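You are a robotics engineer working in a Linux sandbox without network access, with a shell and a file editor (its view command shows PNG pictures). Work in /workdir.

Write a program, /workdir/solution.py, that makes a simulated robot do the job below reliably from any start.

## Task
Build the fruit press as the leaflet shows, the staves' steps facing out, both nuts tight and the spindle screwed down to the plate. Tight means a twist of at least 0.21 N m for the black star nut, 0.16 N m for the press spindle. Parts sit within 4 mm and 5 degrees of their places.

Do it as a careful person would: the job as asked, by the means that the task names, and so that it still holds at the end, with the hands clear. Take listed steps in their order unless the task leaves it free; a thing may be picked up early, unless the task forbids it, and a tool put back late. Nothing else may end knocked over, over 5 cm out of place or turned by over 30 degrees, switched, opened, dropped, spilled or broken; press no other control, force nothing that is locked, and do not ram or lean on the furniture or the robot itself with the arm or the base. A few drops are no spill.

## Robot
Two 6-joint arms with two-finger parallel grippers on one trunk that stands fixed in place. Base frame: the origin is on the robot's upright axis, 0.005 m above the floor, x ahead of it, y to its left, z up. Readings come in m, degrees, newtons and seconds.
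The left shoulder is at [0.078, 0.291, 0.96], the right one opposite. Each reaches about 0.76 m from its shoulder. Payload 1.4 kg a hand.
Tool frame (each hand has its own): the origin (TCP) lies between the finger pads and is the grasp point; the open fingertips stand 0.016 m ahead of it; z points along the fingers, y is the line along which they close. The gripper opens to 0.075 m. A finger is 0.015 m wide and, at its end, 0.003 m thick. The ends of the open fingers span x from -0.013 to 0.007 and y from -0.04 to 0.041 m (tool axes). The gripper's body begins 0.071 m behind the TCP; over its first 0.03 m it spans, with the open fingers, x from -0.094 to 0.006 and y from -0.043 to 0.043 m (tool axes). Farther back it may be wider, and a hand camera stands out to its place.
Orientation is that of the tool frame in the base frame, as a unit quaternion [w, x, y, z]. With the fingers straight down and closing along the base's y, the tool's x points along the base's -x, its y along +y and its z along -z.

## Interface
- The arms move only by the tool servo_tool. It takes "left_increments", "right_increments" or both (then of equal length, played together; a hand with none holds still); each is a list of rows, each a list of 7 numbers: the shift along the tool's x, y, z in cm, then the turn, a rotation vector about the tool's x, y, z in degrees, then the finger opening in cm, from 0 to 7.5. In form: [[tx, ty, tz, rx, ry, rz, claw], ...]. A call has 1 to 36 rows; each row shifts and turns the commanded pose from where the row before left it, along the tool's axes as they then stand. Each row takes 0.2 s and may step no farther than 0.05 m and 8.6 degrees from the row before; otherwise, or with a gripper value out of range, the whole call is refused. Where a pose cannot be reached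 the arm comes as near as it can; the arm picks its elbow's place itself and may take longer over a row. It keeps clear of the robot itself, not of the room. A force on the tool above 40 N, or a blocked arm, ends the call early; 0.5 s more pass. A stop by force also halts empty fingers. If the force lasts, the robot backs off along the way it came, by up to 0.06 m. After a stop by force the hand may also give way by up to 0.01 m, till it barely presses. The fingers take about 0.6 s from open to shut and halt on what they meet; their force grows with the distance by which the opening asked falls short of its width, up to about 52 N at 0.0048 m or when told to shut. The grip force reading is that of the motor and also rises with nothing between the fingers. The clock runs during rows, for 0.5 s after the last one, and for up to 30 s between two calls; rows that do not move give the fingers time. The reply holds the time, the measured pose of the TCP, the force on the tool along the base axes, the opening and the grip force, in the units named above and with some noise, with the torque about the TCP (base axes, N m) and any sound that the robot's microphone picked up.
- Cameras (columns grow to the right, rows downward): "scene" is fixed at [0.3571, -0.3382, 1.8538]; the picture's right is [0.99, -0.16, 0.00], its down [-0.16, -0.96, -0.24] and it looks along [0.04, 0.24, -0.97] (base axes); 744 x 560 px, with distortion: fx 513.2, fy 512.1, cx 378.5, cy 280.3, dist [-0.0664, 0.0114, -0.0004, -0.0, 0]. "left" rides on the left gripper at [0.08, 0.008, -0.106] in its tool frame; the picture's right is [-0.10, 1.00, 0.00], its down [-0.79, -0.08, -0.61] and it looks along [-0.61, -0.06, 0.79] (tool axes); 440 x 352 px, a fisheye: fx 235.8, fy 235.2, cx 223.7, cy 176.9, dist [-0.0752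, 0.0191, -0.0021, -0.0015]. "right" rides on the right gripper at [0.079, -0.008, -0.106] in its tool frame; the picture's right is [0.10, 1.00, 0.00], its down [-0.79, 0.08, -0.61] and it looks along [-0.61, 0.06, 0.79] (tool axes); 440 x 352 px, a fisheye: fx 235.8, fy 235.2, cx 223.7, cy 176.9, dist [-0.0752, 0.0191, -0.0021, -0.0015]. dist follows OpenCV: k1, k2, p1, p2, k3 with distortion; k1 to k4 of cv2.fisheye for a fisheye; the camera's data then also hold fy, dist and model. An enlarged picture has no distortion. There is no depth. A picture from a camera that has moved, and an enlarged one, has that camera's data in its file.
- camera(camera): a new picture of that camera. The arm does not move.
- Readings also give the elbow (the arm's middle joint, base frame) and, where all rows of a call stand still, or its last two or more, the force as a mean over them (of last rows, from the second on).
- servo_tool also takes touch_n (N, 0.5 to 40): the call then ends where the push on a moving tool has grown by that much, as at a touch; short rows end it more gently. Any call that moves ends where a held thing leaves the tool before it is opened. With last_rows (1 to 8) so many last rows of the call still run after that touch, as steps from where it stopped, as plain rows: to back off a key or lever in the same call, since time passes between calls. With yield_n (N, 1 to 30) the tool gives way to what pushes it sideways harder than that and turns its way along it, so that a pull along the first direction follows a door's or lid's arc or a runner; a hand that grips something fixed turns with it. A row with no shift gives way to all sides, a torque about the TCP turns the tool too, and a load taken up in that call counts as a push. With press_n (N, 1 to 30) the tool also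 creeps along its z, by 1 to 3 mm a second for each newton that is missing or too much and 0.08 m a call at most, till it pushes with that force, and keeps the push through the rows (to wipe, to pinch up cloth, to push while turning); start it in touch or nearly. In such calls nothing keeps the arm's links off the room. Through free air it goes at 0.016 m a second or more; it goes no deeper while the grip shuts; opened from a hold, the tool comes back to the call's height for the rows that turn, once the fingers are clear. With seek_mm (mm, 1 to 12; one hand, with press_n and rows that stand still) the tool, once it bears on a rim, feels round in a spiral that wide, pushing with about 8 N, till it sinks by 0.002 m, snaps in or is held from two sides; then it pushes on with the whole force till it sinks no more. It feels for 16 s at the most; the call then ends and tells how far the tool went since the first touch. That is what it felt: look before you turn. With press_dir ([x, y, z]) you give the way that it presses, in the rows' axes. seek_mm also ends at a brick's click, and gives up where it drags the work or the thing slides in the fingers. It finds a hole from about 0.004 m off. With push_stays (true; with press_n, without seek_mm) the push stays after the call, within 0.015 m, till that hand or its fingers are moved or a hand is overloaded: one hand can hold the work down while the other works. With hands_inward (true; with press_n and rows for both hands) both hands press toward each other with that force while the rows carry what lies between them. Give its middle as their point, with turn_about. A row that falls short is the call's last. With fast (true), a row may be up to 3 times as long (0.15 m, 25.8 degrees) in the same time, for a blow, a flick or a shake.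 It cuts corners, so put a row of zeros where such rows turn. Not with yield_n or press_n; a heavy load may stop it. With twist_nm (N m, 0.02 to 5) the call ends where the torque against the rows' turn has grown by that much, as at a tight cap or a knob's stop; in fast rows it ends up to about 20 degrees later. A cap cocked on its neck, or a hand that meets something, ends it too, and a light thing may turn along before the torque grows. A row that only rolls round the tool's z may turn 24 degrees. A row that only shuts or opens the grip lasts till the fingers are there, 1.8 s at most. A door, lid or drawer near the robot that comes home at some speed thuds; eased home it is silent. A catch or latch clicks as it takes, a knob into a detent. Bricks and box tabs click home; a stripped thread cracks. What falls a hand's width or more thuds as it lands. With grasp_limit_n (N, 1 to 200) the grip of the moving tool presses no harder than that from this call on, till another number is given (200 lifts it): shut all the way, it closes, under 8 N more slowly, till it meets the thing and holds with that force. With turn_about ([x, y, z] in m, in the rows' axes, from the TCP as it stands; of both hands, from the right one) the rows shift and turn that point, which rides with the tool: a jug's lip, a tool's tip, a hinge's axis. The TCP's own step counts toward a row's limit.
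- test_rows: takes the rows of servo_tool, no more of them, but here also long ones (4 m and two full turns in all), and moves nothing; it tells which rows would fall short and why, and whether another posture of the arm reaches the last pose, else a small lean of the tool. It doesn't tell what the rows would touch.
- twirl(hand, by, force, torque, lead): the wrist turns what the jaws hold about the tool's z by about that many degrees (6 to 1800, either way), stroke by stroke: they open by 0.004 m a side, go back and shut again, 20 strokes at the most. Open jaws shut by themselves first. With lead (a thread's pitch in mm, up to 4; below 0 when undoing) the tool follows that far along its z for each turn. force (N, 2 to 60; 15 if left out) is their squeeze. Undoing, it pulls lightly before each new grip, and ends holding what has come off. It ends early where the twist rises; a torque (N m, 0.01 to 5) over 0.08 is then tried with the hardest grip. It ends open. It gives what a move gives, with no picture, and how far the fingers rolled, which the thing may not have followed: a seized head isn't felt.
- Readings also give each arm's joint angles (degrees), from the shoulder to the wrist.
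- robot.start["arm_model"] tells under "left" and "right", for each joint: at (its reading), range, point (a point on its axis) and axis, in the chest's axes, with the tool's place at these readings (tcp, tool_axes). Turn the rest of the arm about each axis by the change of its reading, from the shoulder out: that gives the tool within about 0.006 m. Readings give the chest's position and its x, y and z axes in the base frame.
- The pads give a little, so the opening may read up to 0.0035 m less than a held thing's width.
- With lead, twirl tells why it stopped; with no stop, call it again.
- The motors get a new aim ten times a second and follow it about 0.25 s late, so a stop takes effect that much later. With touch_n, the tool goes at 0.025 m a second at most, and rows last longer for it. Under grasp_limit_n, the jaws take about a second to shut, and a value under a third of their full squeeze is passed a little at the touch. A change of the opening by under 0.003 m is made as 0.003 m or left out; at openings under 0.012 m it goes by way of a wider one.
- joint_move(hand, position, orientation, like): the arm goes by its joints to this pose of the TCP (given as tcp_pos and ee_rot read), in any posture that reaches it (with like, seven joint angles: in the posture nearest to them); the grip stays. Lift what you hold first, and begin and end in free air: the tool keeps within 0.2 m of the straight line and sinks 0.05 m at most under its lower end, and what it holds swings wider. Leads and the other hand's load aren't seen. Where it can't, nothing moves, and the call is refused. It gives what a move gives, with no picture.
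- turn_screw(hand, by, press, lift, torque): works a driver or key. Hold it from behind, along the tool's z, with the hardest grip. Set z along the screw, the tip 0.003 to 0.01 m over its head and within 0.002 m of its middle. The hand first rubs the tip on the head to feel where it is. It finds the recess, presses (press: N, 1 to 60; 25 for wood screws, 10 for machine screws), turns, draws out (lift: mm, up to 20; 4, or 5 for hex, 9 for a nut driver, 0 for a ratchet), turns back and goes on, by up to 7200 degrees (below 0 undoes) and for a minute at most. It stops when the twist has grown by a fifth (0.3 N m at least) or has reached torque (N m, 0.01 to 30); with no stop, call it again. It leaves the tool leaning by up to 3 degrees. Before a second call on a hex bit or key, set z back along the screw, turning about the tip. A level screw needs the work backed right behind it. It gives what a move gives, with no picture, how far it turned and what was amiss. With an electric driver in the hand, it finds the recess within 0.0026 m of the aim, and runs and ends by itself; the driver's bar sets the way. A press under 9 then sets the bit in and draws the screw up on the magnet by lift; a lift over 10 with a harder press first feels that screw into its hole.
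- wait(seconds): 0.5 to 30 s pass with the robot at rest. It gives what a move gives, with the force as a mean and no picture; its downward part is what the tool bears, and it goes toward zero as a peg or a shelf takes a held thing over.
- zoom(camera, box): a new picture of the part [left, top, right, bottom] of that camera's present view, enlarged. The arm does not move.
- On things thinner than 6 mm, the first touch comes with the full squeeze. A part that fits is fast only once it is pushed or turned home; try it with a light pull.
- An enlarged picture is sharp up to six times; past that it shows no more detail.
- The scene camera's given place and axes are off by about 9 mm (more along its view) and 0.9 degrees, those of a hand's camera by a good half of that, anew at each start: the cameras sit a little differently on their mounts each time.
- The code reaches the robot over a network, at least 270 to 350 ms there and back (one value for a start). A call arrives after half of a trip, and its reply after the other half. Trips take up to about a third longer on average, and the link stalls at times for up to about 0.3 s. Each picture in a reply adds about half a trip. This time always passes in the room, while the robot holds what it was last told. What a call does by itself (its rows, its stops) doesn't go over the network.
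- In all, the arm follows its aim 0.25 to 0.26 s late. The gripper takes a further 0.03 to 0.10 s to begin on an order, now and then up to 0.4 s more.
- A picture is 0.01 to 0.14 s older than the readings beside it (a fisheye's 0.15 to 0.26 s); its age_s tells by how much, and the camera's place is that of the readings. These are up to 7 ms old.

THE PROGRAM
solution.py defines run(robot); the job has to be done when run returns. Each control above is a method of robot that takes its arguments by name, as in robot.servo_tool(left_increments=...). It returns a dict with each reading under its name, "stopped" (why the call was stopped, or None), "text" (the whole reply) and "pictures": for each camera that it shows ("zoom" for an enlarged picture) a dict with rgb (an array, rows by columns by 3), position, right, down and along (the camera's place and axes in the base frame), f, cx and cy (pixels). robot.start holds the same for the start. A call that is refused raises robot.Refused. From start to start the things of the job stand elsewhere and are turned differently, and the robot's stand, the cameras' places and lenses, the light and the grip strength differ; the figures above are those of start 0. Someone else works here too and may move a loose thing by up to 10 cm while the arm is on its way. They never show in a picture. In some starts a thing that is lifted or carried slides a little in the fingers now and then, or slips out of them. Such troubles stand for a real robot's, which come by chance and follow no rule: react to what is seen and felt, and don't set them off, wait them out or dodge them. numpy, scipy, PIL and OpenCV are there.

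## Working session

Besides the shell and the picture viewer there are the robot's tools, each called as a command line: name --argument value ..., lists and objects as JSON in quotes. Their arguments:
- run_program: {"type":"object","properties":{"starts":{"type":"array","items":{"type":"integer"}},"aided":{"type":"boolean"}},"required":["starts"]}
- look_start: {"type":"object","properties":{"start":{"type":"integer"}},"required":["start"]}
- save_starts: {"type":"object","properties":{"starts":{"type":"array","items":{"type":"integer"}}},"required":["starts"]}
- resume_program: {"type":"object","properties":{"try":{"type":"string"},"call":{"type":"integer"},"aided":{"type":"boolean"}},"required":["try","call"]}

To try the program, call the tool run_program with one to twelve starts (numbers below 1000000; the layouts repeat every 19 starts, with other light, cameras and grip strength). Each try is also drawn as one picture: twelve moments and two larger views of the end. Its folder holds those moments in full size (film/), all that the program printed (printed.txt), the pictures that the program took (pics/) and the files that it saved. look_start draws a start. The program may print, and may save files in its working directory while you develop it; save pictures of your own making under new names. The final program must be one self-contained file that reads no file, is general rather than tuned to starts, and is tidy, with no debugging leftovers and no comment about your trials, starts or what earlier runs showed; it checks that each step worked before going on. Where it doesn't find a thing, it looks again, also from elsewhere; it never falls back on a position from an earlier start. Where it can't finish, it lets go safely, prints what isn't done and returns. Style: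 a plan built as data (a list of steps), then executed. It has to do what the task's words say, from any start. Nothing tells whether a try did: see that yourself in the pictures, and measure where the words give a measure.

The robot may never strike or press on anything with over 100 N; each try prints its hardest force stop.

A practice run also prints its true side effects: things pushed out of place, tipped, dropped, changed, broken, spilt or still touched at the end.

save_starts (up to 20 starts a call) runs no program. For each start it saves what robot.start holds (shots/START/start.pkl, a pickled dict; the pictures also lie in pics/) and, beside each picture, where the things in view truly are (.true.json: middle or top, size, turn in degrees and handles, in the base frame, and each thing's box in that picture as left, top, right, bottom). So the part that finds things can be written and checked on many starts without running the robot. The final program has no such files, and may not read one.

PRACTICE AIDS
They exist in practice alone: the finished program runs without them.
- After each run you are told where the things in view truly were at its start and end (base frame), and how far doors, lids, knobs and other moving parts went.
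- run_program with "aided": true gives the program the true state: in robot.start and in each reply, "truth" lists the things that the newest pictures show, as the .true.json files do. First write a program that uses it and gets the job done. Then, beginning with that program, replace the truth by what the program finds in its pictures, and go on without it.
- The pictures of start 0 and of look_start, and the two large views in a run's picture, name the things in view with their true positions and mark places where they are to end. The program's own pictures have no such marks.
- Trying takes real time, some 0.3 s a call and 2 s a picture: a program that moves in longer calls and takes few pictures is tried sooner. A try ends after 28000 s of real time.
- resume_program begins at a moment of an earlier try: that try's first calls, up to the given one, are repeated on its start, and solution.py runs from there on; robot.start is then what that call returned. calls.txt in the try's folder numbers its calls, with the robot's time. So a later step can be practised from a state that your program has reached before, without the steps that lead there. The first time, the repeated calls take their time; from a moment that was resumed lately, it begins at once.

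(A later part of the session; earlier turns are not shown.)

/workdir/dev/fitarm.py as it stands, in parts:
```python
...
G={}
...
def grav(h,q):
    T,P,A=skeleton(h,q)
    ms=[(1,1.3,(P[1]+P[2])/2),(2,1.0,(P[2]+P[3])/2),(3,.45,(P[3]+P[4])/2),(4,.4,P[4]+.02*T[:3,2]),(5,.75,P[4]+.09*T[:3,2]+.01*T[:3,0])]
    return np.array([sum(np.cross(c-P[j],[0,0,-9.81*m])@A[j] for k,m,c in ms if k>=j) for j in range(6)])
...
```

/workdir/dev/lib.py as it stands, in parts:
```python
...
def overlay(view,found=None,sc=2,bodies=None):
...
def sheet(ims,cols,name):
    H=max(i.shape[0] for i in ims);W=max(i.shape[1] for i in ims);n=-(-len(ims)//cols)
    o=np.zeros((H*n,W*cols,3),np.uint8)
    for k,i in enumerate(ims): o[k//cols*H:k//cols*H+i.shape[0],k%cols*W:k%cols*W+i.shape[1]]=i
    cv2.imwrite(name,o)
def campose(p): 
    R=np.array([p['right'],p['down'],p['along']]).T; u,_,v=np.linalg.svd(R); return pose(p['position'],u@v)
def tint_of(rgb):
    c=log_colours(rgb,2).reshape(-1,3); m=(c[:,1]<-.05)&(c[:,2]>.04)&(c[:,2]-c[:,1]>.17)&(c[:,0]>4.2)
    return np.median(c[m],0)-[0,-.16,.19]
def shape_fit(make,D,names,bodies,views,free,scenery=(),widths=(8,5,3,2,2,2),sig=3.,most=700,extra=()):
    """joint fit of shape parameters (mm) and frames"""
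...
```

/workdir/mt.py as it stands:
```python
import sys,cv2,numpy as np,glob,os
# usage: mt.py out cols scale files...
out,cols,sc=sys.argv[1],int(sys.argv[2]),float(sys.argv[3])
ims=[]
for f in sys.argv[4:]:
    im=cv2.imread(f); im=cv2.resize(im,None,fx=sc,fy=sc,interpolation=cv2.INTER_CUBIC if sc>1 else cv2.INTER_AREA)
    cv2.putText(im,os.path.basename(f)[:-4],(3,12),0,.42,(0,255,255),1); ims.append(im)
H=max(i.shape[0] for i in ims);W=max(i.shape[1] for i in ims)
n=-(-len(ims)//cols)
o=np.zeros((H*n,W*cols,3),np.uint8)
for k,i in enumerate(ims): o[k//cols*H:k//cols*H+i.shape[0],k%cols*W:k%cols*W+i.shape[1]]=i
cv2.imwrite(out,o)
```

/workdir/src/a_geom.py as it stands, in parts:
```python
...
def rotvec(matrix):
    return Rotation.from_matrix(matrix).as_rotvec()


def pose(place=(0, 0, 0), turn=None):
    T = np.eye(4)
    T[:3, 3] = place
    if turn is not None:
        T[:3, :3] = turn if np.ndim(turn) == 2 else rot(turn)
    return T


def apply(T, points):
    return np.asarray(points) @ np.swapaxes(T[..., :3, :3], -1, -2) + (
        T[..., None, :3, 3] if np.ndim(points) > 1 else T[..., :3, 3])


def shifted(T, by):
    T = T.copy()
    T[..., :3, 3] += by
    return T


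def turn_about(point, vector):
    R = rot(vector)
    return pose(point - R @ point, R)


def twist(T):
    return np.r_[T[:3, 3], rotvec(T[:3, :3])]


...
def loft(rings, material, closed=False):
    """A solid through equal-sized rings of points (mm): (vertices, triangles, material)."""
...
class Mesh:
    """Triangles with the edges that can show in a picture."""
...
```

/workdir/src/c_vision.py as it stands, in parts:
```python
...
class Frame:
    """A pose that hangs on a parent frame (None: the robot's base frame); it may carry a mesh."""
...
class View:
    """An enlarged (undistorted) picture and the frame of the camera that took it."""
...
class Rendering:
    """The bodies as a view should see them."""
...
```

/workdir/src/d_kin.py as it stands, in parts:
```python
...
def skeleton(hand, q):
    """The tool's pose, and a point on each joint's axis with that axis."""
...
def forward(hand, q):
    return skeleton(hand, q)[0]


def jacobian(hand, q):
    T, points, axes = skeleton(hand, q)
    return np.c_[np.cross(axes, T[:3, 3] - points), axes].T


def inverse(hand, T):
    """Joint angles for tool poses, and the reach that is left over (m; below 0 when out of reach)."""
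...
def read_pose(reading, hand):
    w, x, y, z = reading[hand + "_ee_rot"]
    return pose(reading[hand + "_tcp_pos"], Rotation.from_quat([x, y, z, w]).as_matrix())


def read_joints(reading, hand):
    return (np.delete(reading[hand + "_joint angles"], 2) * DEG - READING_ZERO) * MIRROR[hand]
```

run_program --starts '[0,3]'

```text
start 0: the program ran to its end; ended at 170 s after 150 calls; force stops 0; side effects: none; picture: runs/010_start0/film.png
truly, at the start (base frame, m): fruit press base middle [0.561, -0.039, 0.839], turned -84.0 degrees; white juice cup middle [0.406, -0.288, 0.752], turned 168.0 degrees; oak stave middle [0.403, 0.362, 0.783], turned 146.0 degrees; oak stave middle [0.39, 0.087, 0.783], turned 12.0 degrees; oak stave middle [0.331, 0.073, 0.783], turned -130.0 degrees; oak stave middle [0.322, 0.203, 0.783], turned 155.0 degrees; oak stave middle [0.534, 0.353, 0.783], turned -41.0 degrees; oak stave middle [0.493, 0.198, 0.783], turned 101.0 degrees; oak stave middle [0.403, 0.036, 0.783], turned -81.0 degrees; oak stave middle [0.317, 0.252, 0.783], turned 161.0 degrees; wide black hoop middle [0.594, 0.218, 0.743], turned -90.0 degrees; narrow steel hoop middle [0.665, -0.31, 0.743], turned -81.0 degrees; oak pressing plate middle [0.509, -0.286, 0.783], turned 98.0 degrees; red crossbar middle [0.592, -0.483, 0.746], turned 177.0 degrees; black star nut middle [0.381, -0.16, 0.743], turned -113.0 degrees; black star nut middle [0.374, -0.089, 0.743], turned 11.0 degrees
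truly, at the end (base frame, m): fruit press base middle [0.561, -0.039, 0.839], turned -84.0 degrees; white juice cup middle [0.406, -0.288, 0.752], turned 168.0 degrees; oak stave middle [0.403, 0.362, 0.783], turned 146.0 degrees; oak stave middle [0.39, 0.087, 0.783], turned 12.0 degrees; oak stave middle [0.331, 0.073, 0.783], turned -130.0 degrees; oak stave middle [0.322, 0.203, 0.783], turned 155.0 degrees; oak stave middle [0.534, 0.353, 0.783], turned -41.0 degrees; oak stave middle [0.493, 0.198, 0.783], turned 101.0 degrees; oak stave middle [0.403, 0.036, 0.783], turned -81.0 degrees; oak stave middle [0.317, 0.252, 0.783], turned 161.0 degrees; wide black hoop middle [0.594, 0.218, 0.743], turned -90.0 degrees; narrow steel hoop middle [0.665, -0.31, 0.743], turned -81.0 degrees; oak pressing plate middle [0.509, -0.286, 0.783], turned 98.0 degrees; red crossbar middle [0.592, -0.483, 0.746], turned 177.0 degrees; black star nut middle [0.381, -0.16, 0.743], turned -113.0 degrees; black star nut middle [0.374, -0.089, 0.743], turned 11.0 degrees

start 3: the program ran to its end; ended at 167 s after 150 calls; force stops 0; side effects: berry base is still touched; picture: runs/010_start3/film.png
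truly, at the start (base frame, m): fruit press base middle [0.586, -0.2, 0.845], turned -98.0 degrees; white juice cup middle [0.343, -0.27, 0.759], turned 26.0 degrees; oak stave middle [0.363, -0.005, 0.789], turned -43.0 degrees; oak stave middle [0.56, 0.225, 0.789], turned 168.0 degrees; oak stave middle [0.361, 0.112, 0.789], turned -120.0 degrees; oak stave middle [0.401, 0.233, 0.789], turned -90.0 degrees; oak stave middle [0.519, 0.127, 0.789], turned 128.0 degrees; oak stave middle [0.345, 0.056, 0.789], turned -161.0 degrees; oak stave middle [0.497, 0.221, 0.789], turned 82.0 degrees; oak stave middle [0.509, 0.025, 0.789], turned 103.0 degrees; wide black hoop middle [0.625, 0.067, 0.75], turned -88.0 degrees; narrow steel hoop middle [0.61, -0.55, 0.75], turned -173.0 degrees; oak pressing plate middle [0.447, -0.413, 0.79], turned -85.0 degrees; red crossbar middle [0.347, -0.506, 0.753], turned -92.0 degrees; black star nut middle [0.396, -0.062, 0.75], turned -52.0 degrees; black star nut middle [0.364, -0.142, 0.75], turned 116.0 degrees
truly, at the end (base frame, m): fruit press base middle [0.589, -0.204, 0.845], turned -97.0 degrees; white juice cup middle [0.343, -0.27, 0.759], turned 26.0 degrees; oak stave middle [0.363, -0.005, 0.789], turned -43.0 degrees; oak stave middle [0.56, 0.225, 0.789], turned 168.0 degrees; oak stave middle [0.361, 0.112, 0.789], turned -120.0 degrees; oak stave middle [0.401, 0.233, 0.789], turned -90.0 degrees; oak stave middle [0.519, 0.127, 0.789], turned 128.0 degrees; oak stave middle [0.345, 0.056, 0.789], turned -161.0 degrees; oak stave middle [0.497, 0.221, 0.789], turned 82.0 degrees; oak stave middle [0.509, 0.025, 0.789], turned 103.0 degrees; wide black hoop middle [0.625, 0.067, 0.75], turned -88.0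 degrees; narrow steel hoop middle [0.61, -0.55, 0.75], turned -173.0 degrees; oak pressing plate middle [0.447, -0.413, 0.79], turned -85.0 degrees; red crossbar middle [0.347, -0.506, 0.753], turned -92.0 degrees; black star nut middle [0.396, -0.062, 0.75], turned -52.0 degrees; black star nut middle [0.364, -0.142, 0.75], turned 116.0 degrees
```

```bash
cd /workdir && python -c "import matplotlib; print(matplotlib.__version__)"; cat > dev/plot.py <<'E'
import numpy as np,cv2
COL=[(200,0,0),(0,0,220),(0,150,0),(0,150,200),(160,0,160),(120,120,0),(0,0,0)]
def plot(series,title='',W=520,H=260,dots=True):
    im=np.full((H,W,3),255,np.uint8)
    S=[(np.arange(len(s)),np.asarray(s,float)) if np.ndim(s)==1 else (np.asarray(s[0],float),np.asarray(s[1],float)) for s in series]
    x0=min(x.min() for x,_ in S);x1=max(x.max() for x,_ in S)+1e-9;y0=min(y.min() for _,y in S);y1=max(y.max() for _,y in S)+1e-9
    f=lambda x,y:np.c_[45+(x-x0)/(x1-x0)*(W-55),H-20-(y-y0)/(y1-y0)*(H-40)].astype(np.int32)
    for k in range(5):
        y=y0+(y1-y0)*k/4;p=f(np.array([x0,x1]),np.array([y,y]));cv2.line(im,tuple(p[0]),tuple(p[1]),(220,220,220));cv2.putText(im,f'{y:.3g}',(0,p[0][1]+4),0,.38,(0,0,0))
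        x=x0+(x1-x0)*k/4;p=f(np.array([x]),np.array([y0]));cv2.putText(im,f'{x:.3g}',(p[0][0]-20,H-5),0,.38,(0,0,0))
    for k,(x,y) in enumerate(S):
        p=f(x,y);cv2.polylines(im,[p],False,COL[k%7],1,cv2.LINE_AA)
        if dots:
            for q in p: cv2.circle(im,tuple(q),1,COL[k%7],-1)
    cv2.putText(im,title,(50,13),0,.45,(0,0,0));return im
E
cat > dev/t.py <<'E'
exec(open('dev/lib.py').read()); from plot import plot
ims=[]
log=pickle.load(open('runs/010_start0/log.pkl','rb'));log3=pickle.load(open('runs/010_start3/log.pkl','rb'))
for j in range(6):
  for L,h in ((log,'left'),(log,'right'),(log3,'left')):
    c=np.array([l[1][h] for l in L])/DEG;q=np.array([inverse(h,read_pose(l[2],h))[0] for l in L])/DEG
    ims.append(plot([q[:,j]-c[:,j],np.clip(q[:,j]-q[0,j],-2.5,2.5)],f'{h} j{j} err(blue) pos(red)',W=600,H=230))
sheet(ims,3,'v/a.png')
E
python dev/t.py
```

```text
Traceback (most recent call last):
  File "<string>", line 1, in <module>
    import matplotlib; print(matplotlib.__version__)
    ^^^^^^^^^^^^^^^^^
ModuleNotFoundError: No module named 'matplotlib'
```

View /workdir/v/a.png

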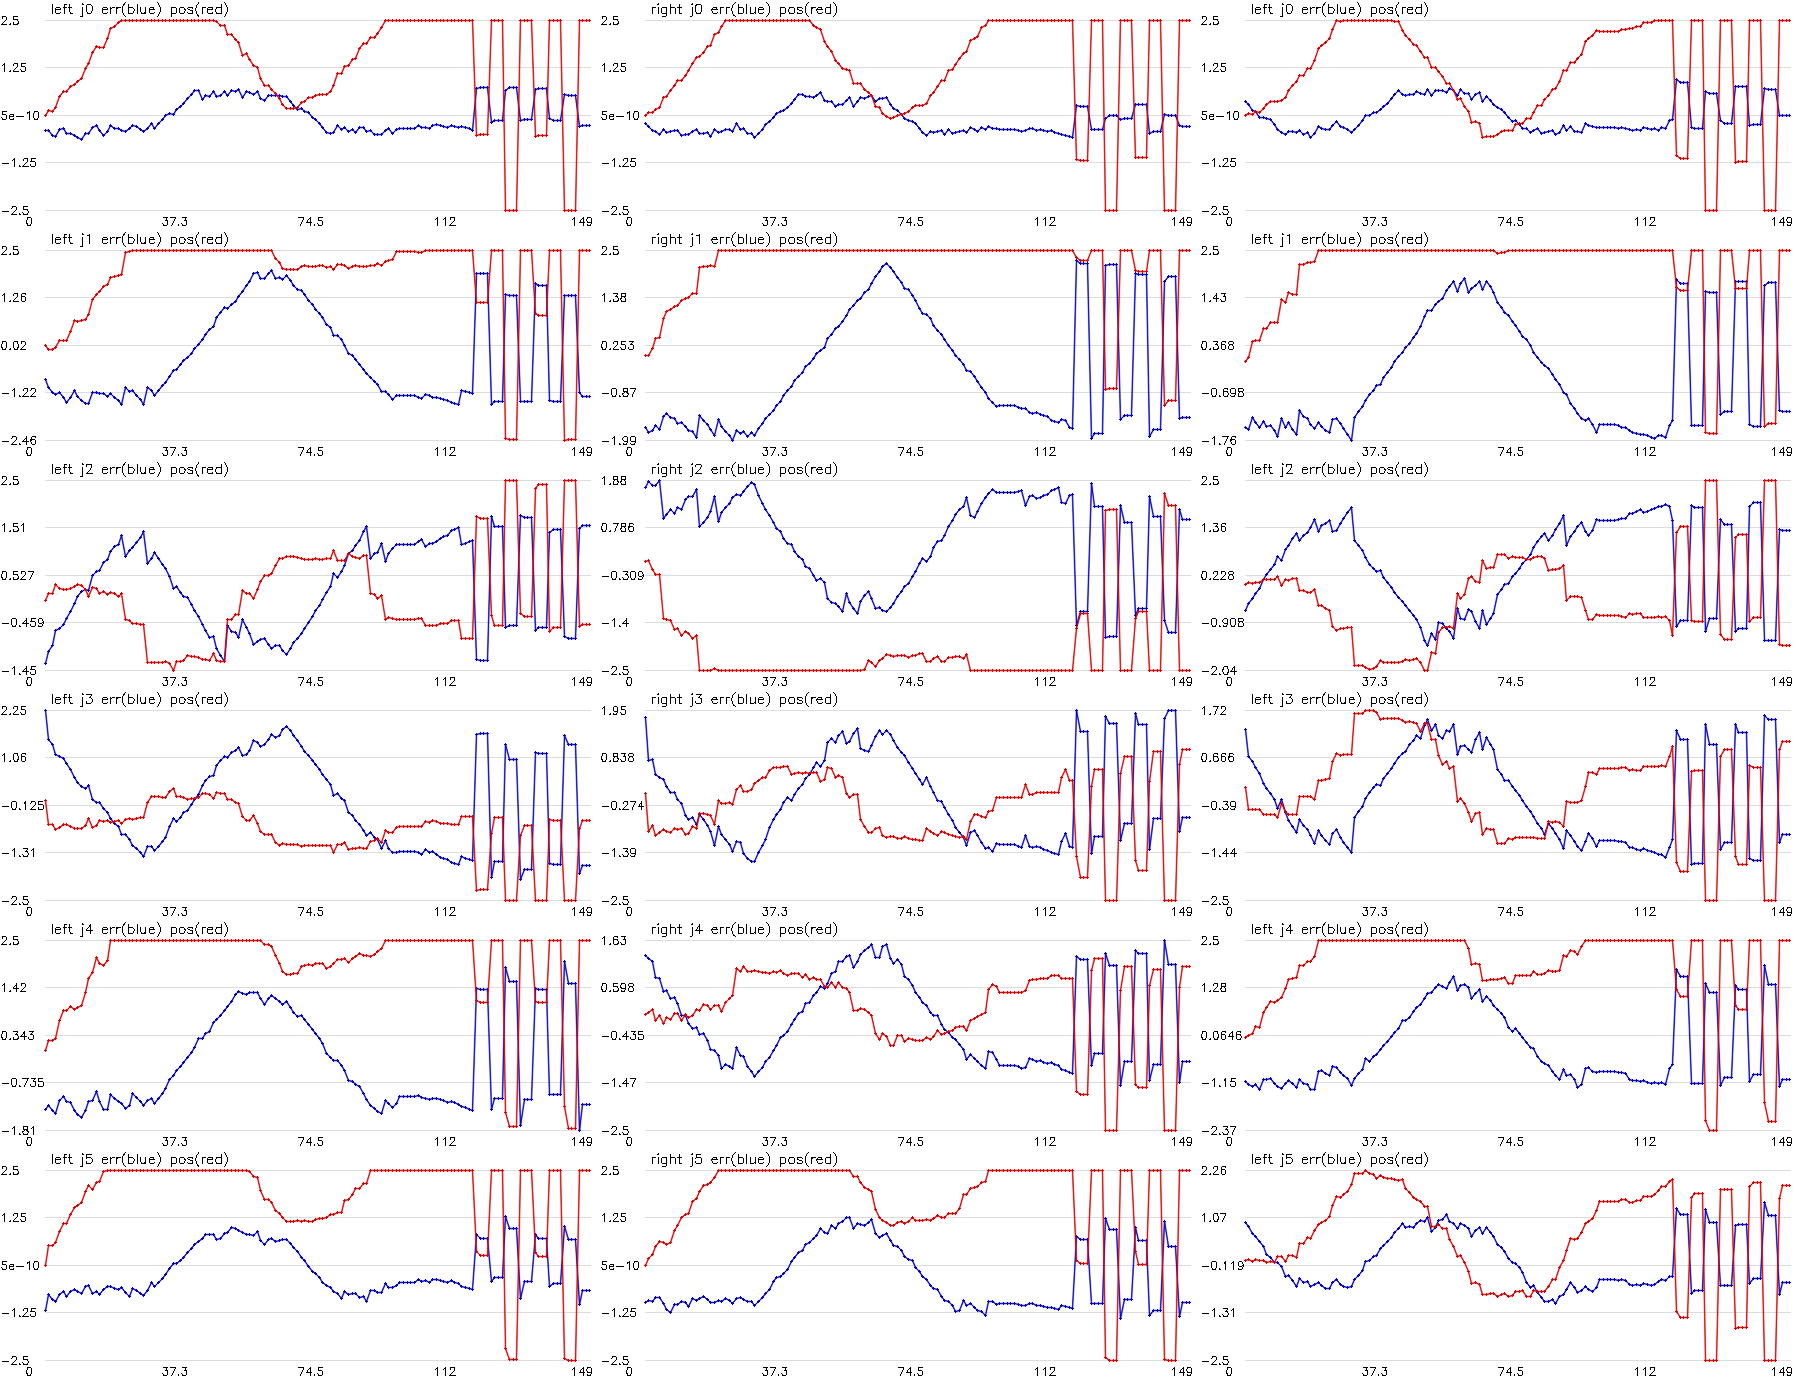

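```bash
cd /workdir && cat > dev/t.py <<'E'
exec(open('dev/lib.py').read()); from plot import plot
np.set_printoptions(precision=3,suppress=True,linewidth=200)
log=pickle.load(open('runs/010_start0/log.pkl','rb'));log3=pickle.load(open('runs/010_start3/log.pkl','rb'))
def joints(r,h):
    q0=read_joints(r,h);T,P,A=skeleton(h,q0);M=read_pose(r,h)
    Je=np.cross(A,P[2]-P).T*[1,1,0,0,0,0]
    J=np.vstack([jacobian(h,q0),Je,np.eye(6)]);e=np.r_[M[:3,3]-T[:3,3],rotvec(M[:3,:3]@T[:3,:3].T),r[h+'_elbow']-P[2],np.zeros(6)]
    w=1/np.r_[[1e-4]*3,[1e-3]*3,[1e-4]*3,[6e-4]*6]
    x=np.linalg.lstsq(J*w[:,None],e*w,rcond=None)[0]
    return q0+x,e-J@x
for L,h in ((log,'left'),(log,'right'),(log3,'left'),(log3,'right')):
    c=np.array([l[1][h] for l in L]);o=[joints(l[2],h) for l in L];q=np.array([a for a,_ in o]);res=np.array([b for _,b in o])*1e3
    print('res mean',res.mean(0),'\n sd',res.std(0))
    tau=np.array([jacobian(h,a).T@np.r_[l[2][h+'_contact_force'],l[2][h+'_torque']] for a,l in zip(q,L)])
    for j in range(6):
        p=np.polyfit(q[:,j]-c[:,j],tau[:,j],1);print(j,p,(np.polyval(p,q[:,j]-c[:,j])-tau[:,j]).std().round(3),end=' | ')
    print()
print(log[5][2]['text'])
st=pickle.load(open('shots/0/start.pkl','rb'));print({k:v for k,v in st['pictures']['left'].items() if k!='rgb'})
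E
python dev/t.py
```

```text
res mean [ 0.018 -0.    -0.015  0.005  0.038  0.094 -0.035 -0.031 -0.001  0.057  0.05  -0.028  0.081  0.037  0.021] 
 sd [0.082 0.061 0.089 0.71  0.718 0.67  0.197 0.295 0.318 0.501 0.571 0.599 0.39  0.377 0.234]
0 [58.384 -0.152] 0.257 | 1 [-27.323   0.146] 0.603 | 2 [125.593  -0.079] 0.726 | 3 [-65.953   0.331] 0.555 | 4 [-5.486  0.009] 0.095 | 5 [12.667 -0.025] 0.056 | 
res mean [ 0.    -0.01   0.001 -0.035  0.028 -0.046  0.086  0.046  0.083 -0.05  -0.115  0.012  0.004 -0.083  0.018] 
 sd [0.096 0.089 0.072 0.682 0.765 0.909 0.249 0.289 0.32  0.479 0.694 0.527 0.289 0.491 0.225]
0 [40.768  0.013] 0.33 | 1 [-15.487   0.337] 0.511 | 2 [103.462   0.097] 0.651 | 3 [-64.295   0.537] 0.671 | 4 [3.38  0.018] 0.11 | 5 [ 5.116 -0.001] 0.039 | 
res mean [-0.006  0.006  0.003 -0.042  0.089  0.038  0.015 -0.046  0.055  0.048 -0.011 -0.065 -0.081  0.023  0.02 ] 
 sd [0.082 0.059 0.088 0.712 0.786 0.731 0.212 0.292 0.351 0.499 0.653 0.639 0.356 0.345 0.246]
0 [61.324 -0.179] 0.263 | 1 [-29.466   0.119] 0.584 | 2 [117.479  -0.402] 0.708 | 3 [-80.918   0.063] 0.565 | 4 [-6.035  0.013] 0.115 | 5 [12.796 -0.049] 0.058 | 
res mean [-0.055  0.005  0.036  0.008  0.043 -0.095  0.018 -0.022 -0.129  0.053 -0.21   0.064 -0.115  0.036 -0.039] 
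 sd [0.12  0.08  0.099 0.65  0.797 0.812 0.235 0.271 0.28  0.502 0.566 0.656 0.297 0.41  0.245]
0 [75.629  0.013] 0.419 | 1 [21.982 -0.152] 1.234 | 2 [105.496   0.106] 0.617 | 3 [9.301 0.505] 1.399 | 4 [9.803 0.036] 0.18 | 5 [9.621 0.011] 0.064 | 
time_s: 10.7
left_tcp_pos: [0.499, 0.2531, 0.9593]
left_ee_rot: [0.294, 0.139, 0.945, -0.04]
left_contact_force: [-0.7, -0.5, 3.2]
left_torque: [0.08, 0.14, 0.14]
left_width: 0.0752
left_grasp_force: 0.0
left_joint angles: [4.7, 16.0, 0.0, 94.9, 35.1, 83.6, -10.1]
left_elbow: [0.152, 0.2921, 1.214]
right_tcp_pos: [0.6562, -0.3011, 0.9325]
right_ee_rot: [0.475, -0.044, 0.879, 0.015]
right_contact_force: [-10.3, -1.0, -0.8]
right_torque: [-0.11, 0.03, -0.01]
right_width: 0.0752
right_grasp_force: 0.0
right_joint angles: [-1.1, 36.7, 0.0, 83.3, 3.4, 85.2, -4.3]
right_elbow: [0.2381, -0.3029, 1.1721]
left joints allow a turn about the tool's z of: [110.0, -130.0]
right joints allow a turn about the tool's z of: [120.0, -110.0]
chest position: [-0.0, -0.0001, 0.9601]
chest axes: [[1.0, 0.0, 0.0], [0.0, 1.0, 0.0], [0.0, 0.0, 1.0]]
{'position': array([0.218, 0.162, 1.132]), 'right': array([ 0.107,  0.994, -0.021]), 'down': array([ 0.782, -0.071,  0.619]), 'along': array([ 0.614, -0.083, -0.785]), 'f': 235.8, 'cx': 223.7, 'cy': 176.9, 'fy': 235.2, 'dist': array([-0.075,  0.019, -0.002, -0.002]), 'model': 'fisheye', 'age_s': 0.227}
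```

```bash
cd /workdir && cat > dev/t2.py <<'E'
exec(open('dev/t.py').read().split("for L,h in")[0])
from scipy.optimize import least_squares
D=[]
for L,h in ((log,'left'),(log,'right'),(log3,'left')):
    for l in L:
        if l[0]!='move': q=joints(l[2],h)[0];D.append((jacobian(h,q),q-l[1][h],np.r_[l[2][h+'_contact_force'],l[2][h+'_torque']]))
for d,h,r,_,_ in pickle.load(open('dev/cal.pkl','rb')):
    if h!='scene' and 'cmd' in r: q=joints(r,h)[0];D.append((jacobian(h,q),q-r['cmd'],np.r_[r[h+'_contact_force'],r[h+'_torque']]))
J,E,W=map(np.array,zip(*D))
def m1(x):
    S=np.r_[1,1,1,[x[7]]*3];A=J*S[:,None]
    return S*np.linalg.solve(A@A.transpose(0,2,1)+x[6]**2*np.eye(6),(A@(E*x[:6])[...,None]))[...,0]
for m in (m1,):
    s=least_squares(lambda x:((m(x)-W)/[.5,.5,.5,.03,.03,.03]).ravel(),[80,80,80,10,10,10,.05,.3],loss='soft_l1')
    print(s.x,(m(s.x)-W).std(0),W.std(0))
E
python dev/t2.py
```

```text
[ 61.16  -30.234  90.105   1.011 -21.553  -7.88    0.     -0.   ] [5.275 1.711 1.551 0.073 0.083 0.116] [6.737 2.232 2.693 0.063 0.106 0.101]
```

```bash
cd /workdir && cat > dev/t3.py <<'E'
exec(open('dev/t2.py').read().split("def m1")[0])
def dls(A,t,l): return np.linalg.solve(A@A.transpose(0,2,1)+l**2*np.eye(A.shape[1]),A@t[...,None])[...,0]
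s=least_squares(lambda x:((dls(J[:,:3],E*x[:6],x[6])-W[:,:3])).ravel(),[80,80,80,10,10,10,.02],loss='soft_l1');x=s.x
F=dls(J[:,:3],E*x[:6],x[6]);print('F only',x,(F-W[:,:3]).std(0))
for nm,f in (('rot only',lambda x:dls(J[:,3:],E*x[:6],x[6])),('rest',lambda x:dls(J[:,3:],E*x[:6]-np.einsum('nij,ni->nj',J[:,:3],dls(J[:,:3],E*x[:6],.03)),x[6])),('full',lambda x:dls(J,E*x[:6],x[6])[:,3:])):
    s=least_squares(lambda x:((f(x)-W[:,3:])/.04).ravel(),[80,80,80,10,10,10,.02],loss='soft_l1');print(nm,s.x,(f(s.x)-W[:,3:]).std(0))
E
python dev/t3.py
```

```text
F only [ 56.514  34.71  250.073  -9.14  -35.395  42.821   0.223] [2.287 1.08  1.289]
rot only [ 33445.225  12117.768  31742.717 304153.807 304876.428 297053.952    237.327] [0.025 0.033 0.026]
rest [-684492.686  118464.673  -90550.76  3262277.073 1416402.889 1154461.136     444.438] [0.027 0.034 0.036]
full [ 34172.994  12381.612  32433.647 310773.813 311511.706 303518.83    -239.896] [0.025 0.033 0.026]
```

```bash
cd /workdir && O=runs/009_start0/o; P=runs/007_start0/o; python mt.py v/a.png 4 1.0 $O/042* $O/043* $O/046* $O/047* $O/048* $O/049* $O/074* $O/077* $P/069* $P/070* $P/072* $P/073* $P/075* $P/076* $P/081* $P/085*
```

```text
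(no output)
```

View /workdir/v/a.png

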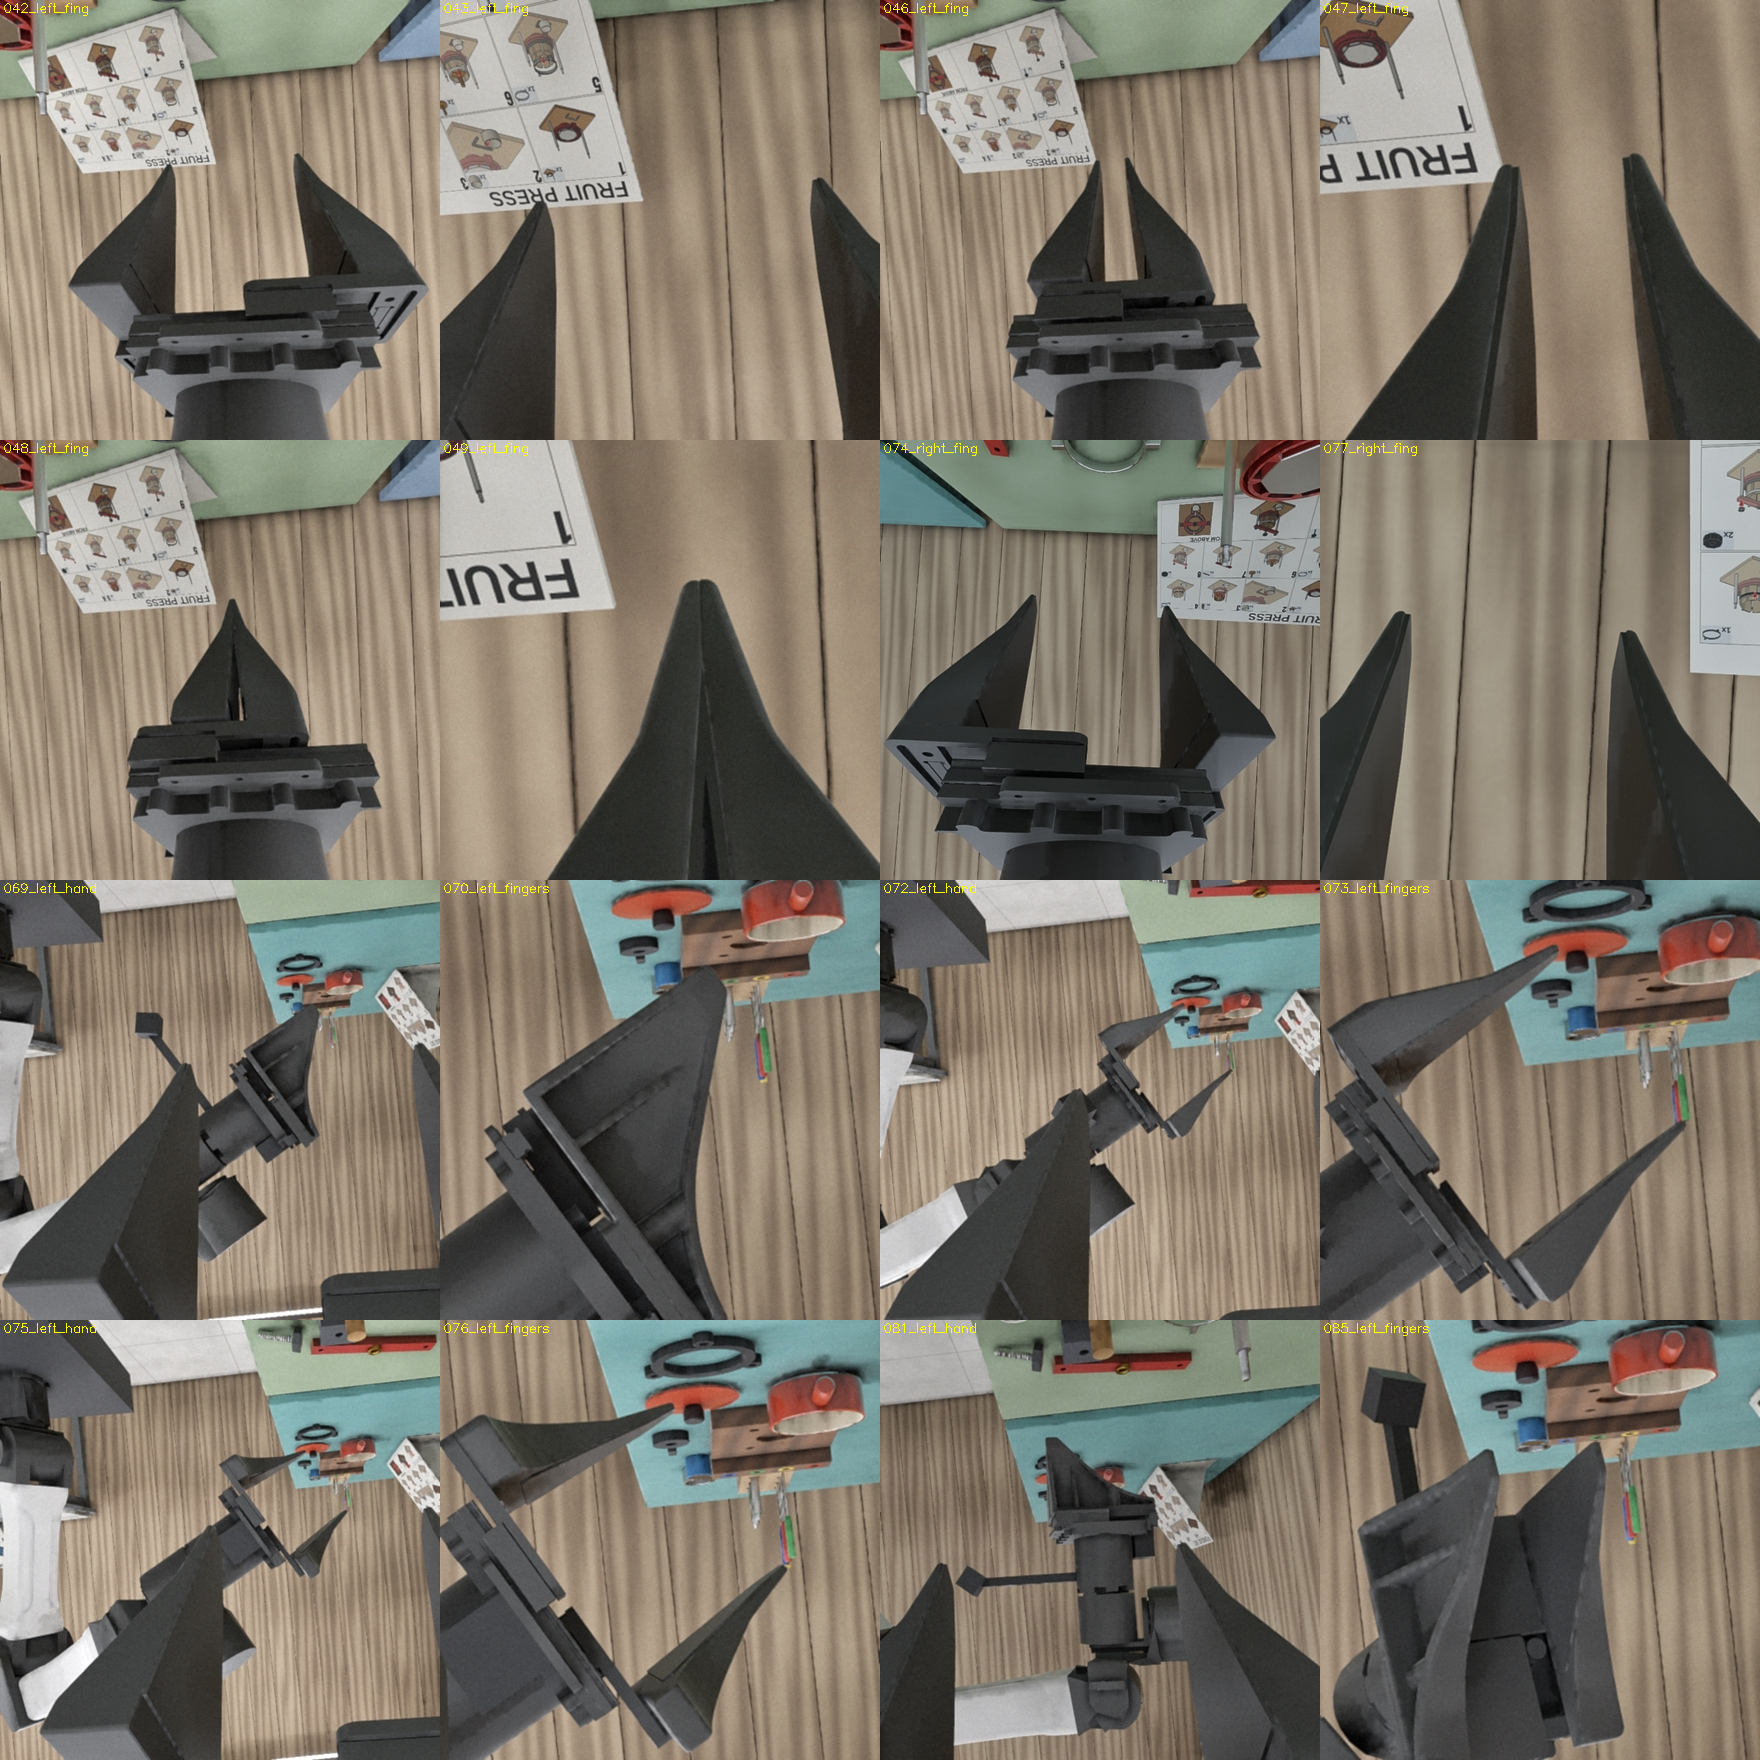

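```bash
cd /workdir && cat > dev/armcal.py <<'E'
exec(open('dev/fitarm.py').read().split("for (d,h),g in G.items():")[0])
SAG=np.array([0,.035,.08,.35,.7,0])*DEG;DIR=-np.array([.2,.07,.03,.05,.14,.08])*DEG
def calibrate(d,h,show=False):
    g=G[d,h]
    Q=np.array([inverse(h,read_pose(r,h))[0] for r,_,_ in g]); M=inv(read_pose(g[0][0],h))@g[0][1]
    S=np.array([np.clip((r['cmd']-r['from'])/DEG/2,-1,1) for r,_,_ in g]); TG=np.array([grav(h,q) for q in Q])
    Cs=np.array([c for _,_,c in g])
    ctr=[t for t in json.load(open(f"shots/{d.split('start')[1]}/pics/000_scene.true.json"))['things'] if 'base' in t['name']][0]['centre']
    sd=np.r_[[.01,.01,.01,.04,.03,.03],[.008]*3+[.006]*3,[.01]*3+[1e-6,1e-6,.004]]
    def cam(p,Q,TG,S): return shifted(turn_about(np.array(ctr),p[2,3:]),p[2,:3])@forward(h,Q+p[0]+SAG*TG+DIR*S)@M@pose(p[1,:3],p[1,3:])
    def res(x,raw=False):
        T=cam((x*sd).reshape(-1,6),Q,TG,S)
        e=np.array([np.r_[(c[:3,3]-t[:3,3])/MM,(apply(c@inv(t),ctr)-ctr)/MM,rotvec(c[:3,:3]@t[:3,:3].T)/DEG] for t,c in zip(T,Cs)])
        return e if raw else np.r_[(e*[.5,.5,.5,2,2,2,4,4,4]).ravel(),x]
    s=least_squares(res,np.zeros(len(sd)),loss='soft_l1',f_scale=2);e=res(s.x,1);p=(s.x*sd).reshape(-1,6)
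    if show: print(d[-7:],h,np.sqrt((e**2).mean(0)),p[0]/DEG,p[1,:3]/MM,p[1,3:]/DEG,p[2,:3]/MM)
    def f(r): q=inverse(h,read_pose(r,h))[0]; return cam(p,q,grav(h,q),0)
    return f,M
if len(sys.argv)>1 and sys.argv[1]=='show':
    for k in G: calibrate(*k,True)
E
python dev/armcal.py show
cat > dev/fitfinger.py <<'E'
exec(open('dev/armcal.py').read())
ZS=[16,13.5,2,-12,-24,-36,-48,-60]
D={}
for k,(a,b,c,d) in enumerate([(-2,4.5,0,2.5),(-6,6.5,0,3.2),(-13,6.8,0,5.5),(-22,6.8,.3,8),(-31,6.8,1,13),(-42,6.8,1.5,18),(-62,6.8,2,23),(-93,6.8,2.5,24)]): D.update({f'a{k}':a,f'b{k}':b,f'c{k}':c,f'd{k}':d})
def make(d): return Mesh([loft([[(d[f'a{k}'],d[f'c{k}'],z),(d[f'b{k}'],d[f'c{k}'],z),(d[f'b{k}'],d[f'd{k}'],z),(d[f'a{k}'],d[f'd{k}'],z)] for k,z in enumerate(ZS)],BLACK)])
class MFrame(Frame): pass
MIR=np.diag([1.,-1,1,1])
_R=Rendering.__init__
def init(self,view,bodies):
    _R(self,view,bodies)
    for b,(n,T,_) in self.placed.items():
        if np.linalg.det(T)<0: self.rims[self.owner[:-1]==n]*=-1
Rendering.__init__=init
views=[];free={};bodies=[];cams=[]
def add(v,tool,w):
    fs=[Frame(pose([0,w/2,0]),tool,make(D)),Frame(MIR@pose([0,w/2,0]),tool,make(D))];v.only=fs;bodies.extend(fs);views.append(v);return fs
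for d in sorted(glob.glob('runs/009*')):
    log=pickle.load(open(d+'/log.pkl','rb'))
    for h in HANDS:
        L=[l for l in log['log'] if l['tag']=='fing' and l['cam']==h];M=inv(read_pose(L[0]['r'],h))@campose(L[0]['pic']);cam=Frame(M.copy());tint=tint_of(log['start']['pictures'][h]['rgb'])
        for i,l in enumerate(L):
            fs=add(View(l['pic'],cam,tint),None,l['r'][h+'_width'])
            if i==2: fit(views[-1:],fs,{cam:[.004]*3+[.006]*3},reach=.015)
        free[cam]=[.003]*3+[.004]*3;cams.append((cam,M))
log=pickle.load(open('runs/007_start0/log.pkl','rb'));cl,_=calibrate('runs/009_start0','left');cr,MR=calibrate('runs/009_start0','right')
n0=len(views)
for l in log['log']:
    if l['tag']=='fingers':
        tool=Frame(cr(l['r'])@inv(MR));fs=add(View(l['pic'],Frame(cl(l['r'])),tint_of(log['start']['pictures']['left']['rgb'])),tool,l['r']['right_width']);free[tool]=[.005]*3+[.01]*3
        fit(views[-1:],fs,{tool:free[tool]},reach=.015)
F=shape_fit(make,D,[k for k in D if k not in('b2','b6','c1')],bodies,views,free,widths=(12,8,5,3,2,2),most=300)
for c,M in cams: print(twist(inv(M)@c.local)/[MM,MM,MM,DEG,DEG,DEG])
print(np.round([[z]+[D[f'{c}{k}'] for c in 'abcd'] for k,z in enumerate(ZS)],1).tolist())
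sheet([overlay(v,F,1.) for v in views[n0:]+[views[i] for i in (0,5,7,8,19,43)]],4,'v/a.png')
E
python dev/fitfinger.py
```

```text
_start0 left [1.4  1.31 2.77 0.66 0.45 0.84 0.34 0.35 0.11] [-0.05 -0.02 -0.47 -2.86  0.2  -2.39] [-7.37 -6.16 -4.9 ] [-0.08  0.59  0.31] [-10.68   4.38   3.16]
_start0 right [0.73 0.73 1.2  0.27 0.56 0.57 0.16 0.18 0.08] [-0.58 -0.3  -0.55 -1.01 -0.85  2.07] [ 6.26 -7.01  1.86] [ 0.25 -0.09 -0.01] [-5.91 -0.67  0.56]
start14 left [1.48 1.22 2.19 0.34 0.58 0.86 0.26 0.3  0.14] [ 0.63 -0.08 -0.37  0.28  1.42  0.8 ] [2.58 2.17 1.61] [ 0.35 -0.01  0.02] [-0.04  1.12  4.07]
start14 right [0.62 0.86 1.31 0.47 0.51 0.74 0.19 0.18 0.11] [ 0.05 -0.21 -0.55  1.02  0.04 -1.41] [-2.87 -5.3   9.61] [-0.19  0.17  0.07] [ 3.84 -0.13  0.72]
start20 left [1.69 1.16 2.59 0.62 0.51 1.   0.37 0.41 0.17] [-0.34 -0.06 -0.59 -2.19 -0.57  2.4 ] [ -1.76  -2.23 -14.02] [-0.76  0.45  0.49] [-8.48  0.96  3.31]
start20 right [0.62 0.38 1.03 0.36 0.37 0.51 0.1  0.13 0.07] [-0.18 -0.33 -0.79  0.9   1.16 -1.01] [ 2.81 -4.23 -3.68] [-0.02  0.34  0.18] [-0.99  5.5  -1.66]
_start3 left [0.97 0.82 2.   0.55 0.63 0.71 0.23 0.27 0.12] [ 1.43  0.32 -0.45  1.16  2.59 -0.83] [ 0.23  0.78 -5.44] [-0.2   0.07  0.01] [-0.25 -0.39  3.77]
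_start3 right [0.81 0.97 1.23 0.55 0.65 0.63 0.26 0.18 0.1 ] [ 0.14 -0.13 -0.49  4.74 -0.23  1.23] [ 0.28 -0.3  -6.29] [-0.24  0.07  0.11] [19.74 -3.63 -3.26]
a0=-5.23(0.33) b0=5.03(0.15) c0=-0.22(0.01) d0=1.88(0.06) a1=-9.29(0.17) b1=7.46(0.06) d1=1.69(0.02) a2=-18.36(0.14) c2=-0.14(0.01) d2=3.99(0.02) a3=-31.09(0.14) b3=6.93(0.07) c3=0.69(0.02) d3=6.38(0.02) a4=-41.75(0.16) b4=7.36(0.07) c4=1.26(0.02) d4=11.06(0.04) a5=-52.77(0.26) b5=7.29(0.09) c5=2.02(0.02) d5=16.13(0.05) a6=-72.26(0.37) c6=2.93(0.04) d6=21.79(0.06) a7=-89.49(0.22) b7=5.15(0.12) c7=3.55(0.04) d7=24.64(0.05)
q [0.63 0.82 0.58 0.7  0.58 0.43 0.53 0.84 0.61 0.83 0.59 0.72 0.53 0.47 0.49 0.84 0.6  0.8  0.57 0.74 0.53 0.52 0.48 0.81 0.63 0.81 0.56 0.65 0.54 0.47 0.53 0.81 0.61 0.8  0.56 0.75 0.54 0.5  0.48
 0.84 0.6  0.8  0.54 0.63 0.53 0.42 0.47 0.8  0.59 0.78 0.54 0.76 0.53 0.48 0.45 0.84 0.35 0.39 0.34 0.31 0.31 0.17 0.29 0.46 0.57 0.7  0.64 0.7  0.57 0.64]
[-5.44 -4.   -3.74  0.47  0.36  0.03]
[ 5.46 -6.05  2.8   0.1  -0.07  0.08]
[ 3.2   4.46  1.25  0.38  0.26 -0.29]
[-2.63 -4.03 10.76 -0.31 -0.13  0.2 ]
[ -1.69   0.32 -12.57  -0.33   0.55  -0.08]
[ 2.19 -2.99 -2.44  0.21  0.41 -0.02]
[ 0.16  2.59 -5.12 -0.14  0.44 -0.62]
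[-0.16 -0.3  -3.97 -0.33 -0.03  0.38]
[[16.0, -5.2, 5.0, -0.2, 1.9], [13.5, -9.3, 7.5, 0.0, 1.7], [2.0, -18.4, 6.8, -0.1, 4.0], [-12.0, -31.1, 6.9, 0.7, 6.4], [-24.0, -41.7, 7.4, 1.3, 11.1], [-36.0, -52.8, 7.3, 2.0, 16.1], [-48.0, -72.3, 6.8, 2.9, 21.8], [-60.0, -89.5, 5.1, 3.5, 24.6]]
```

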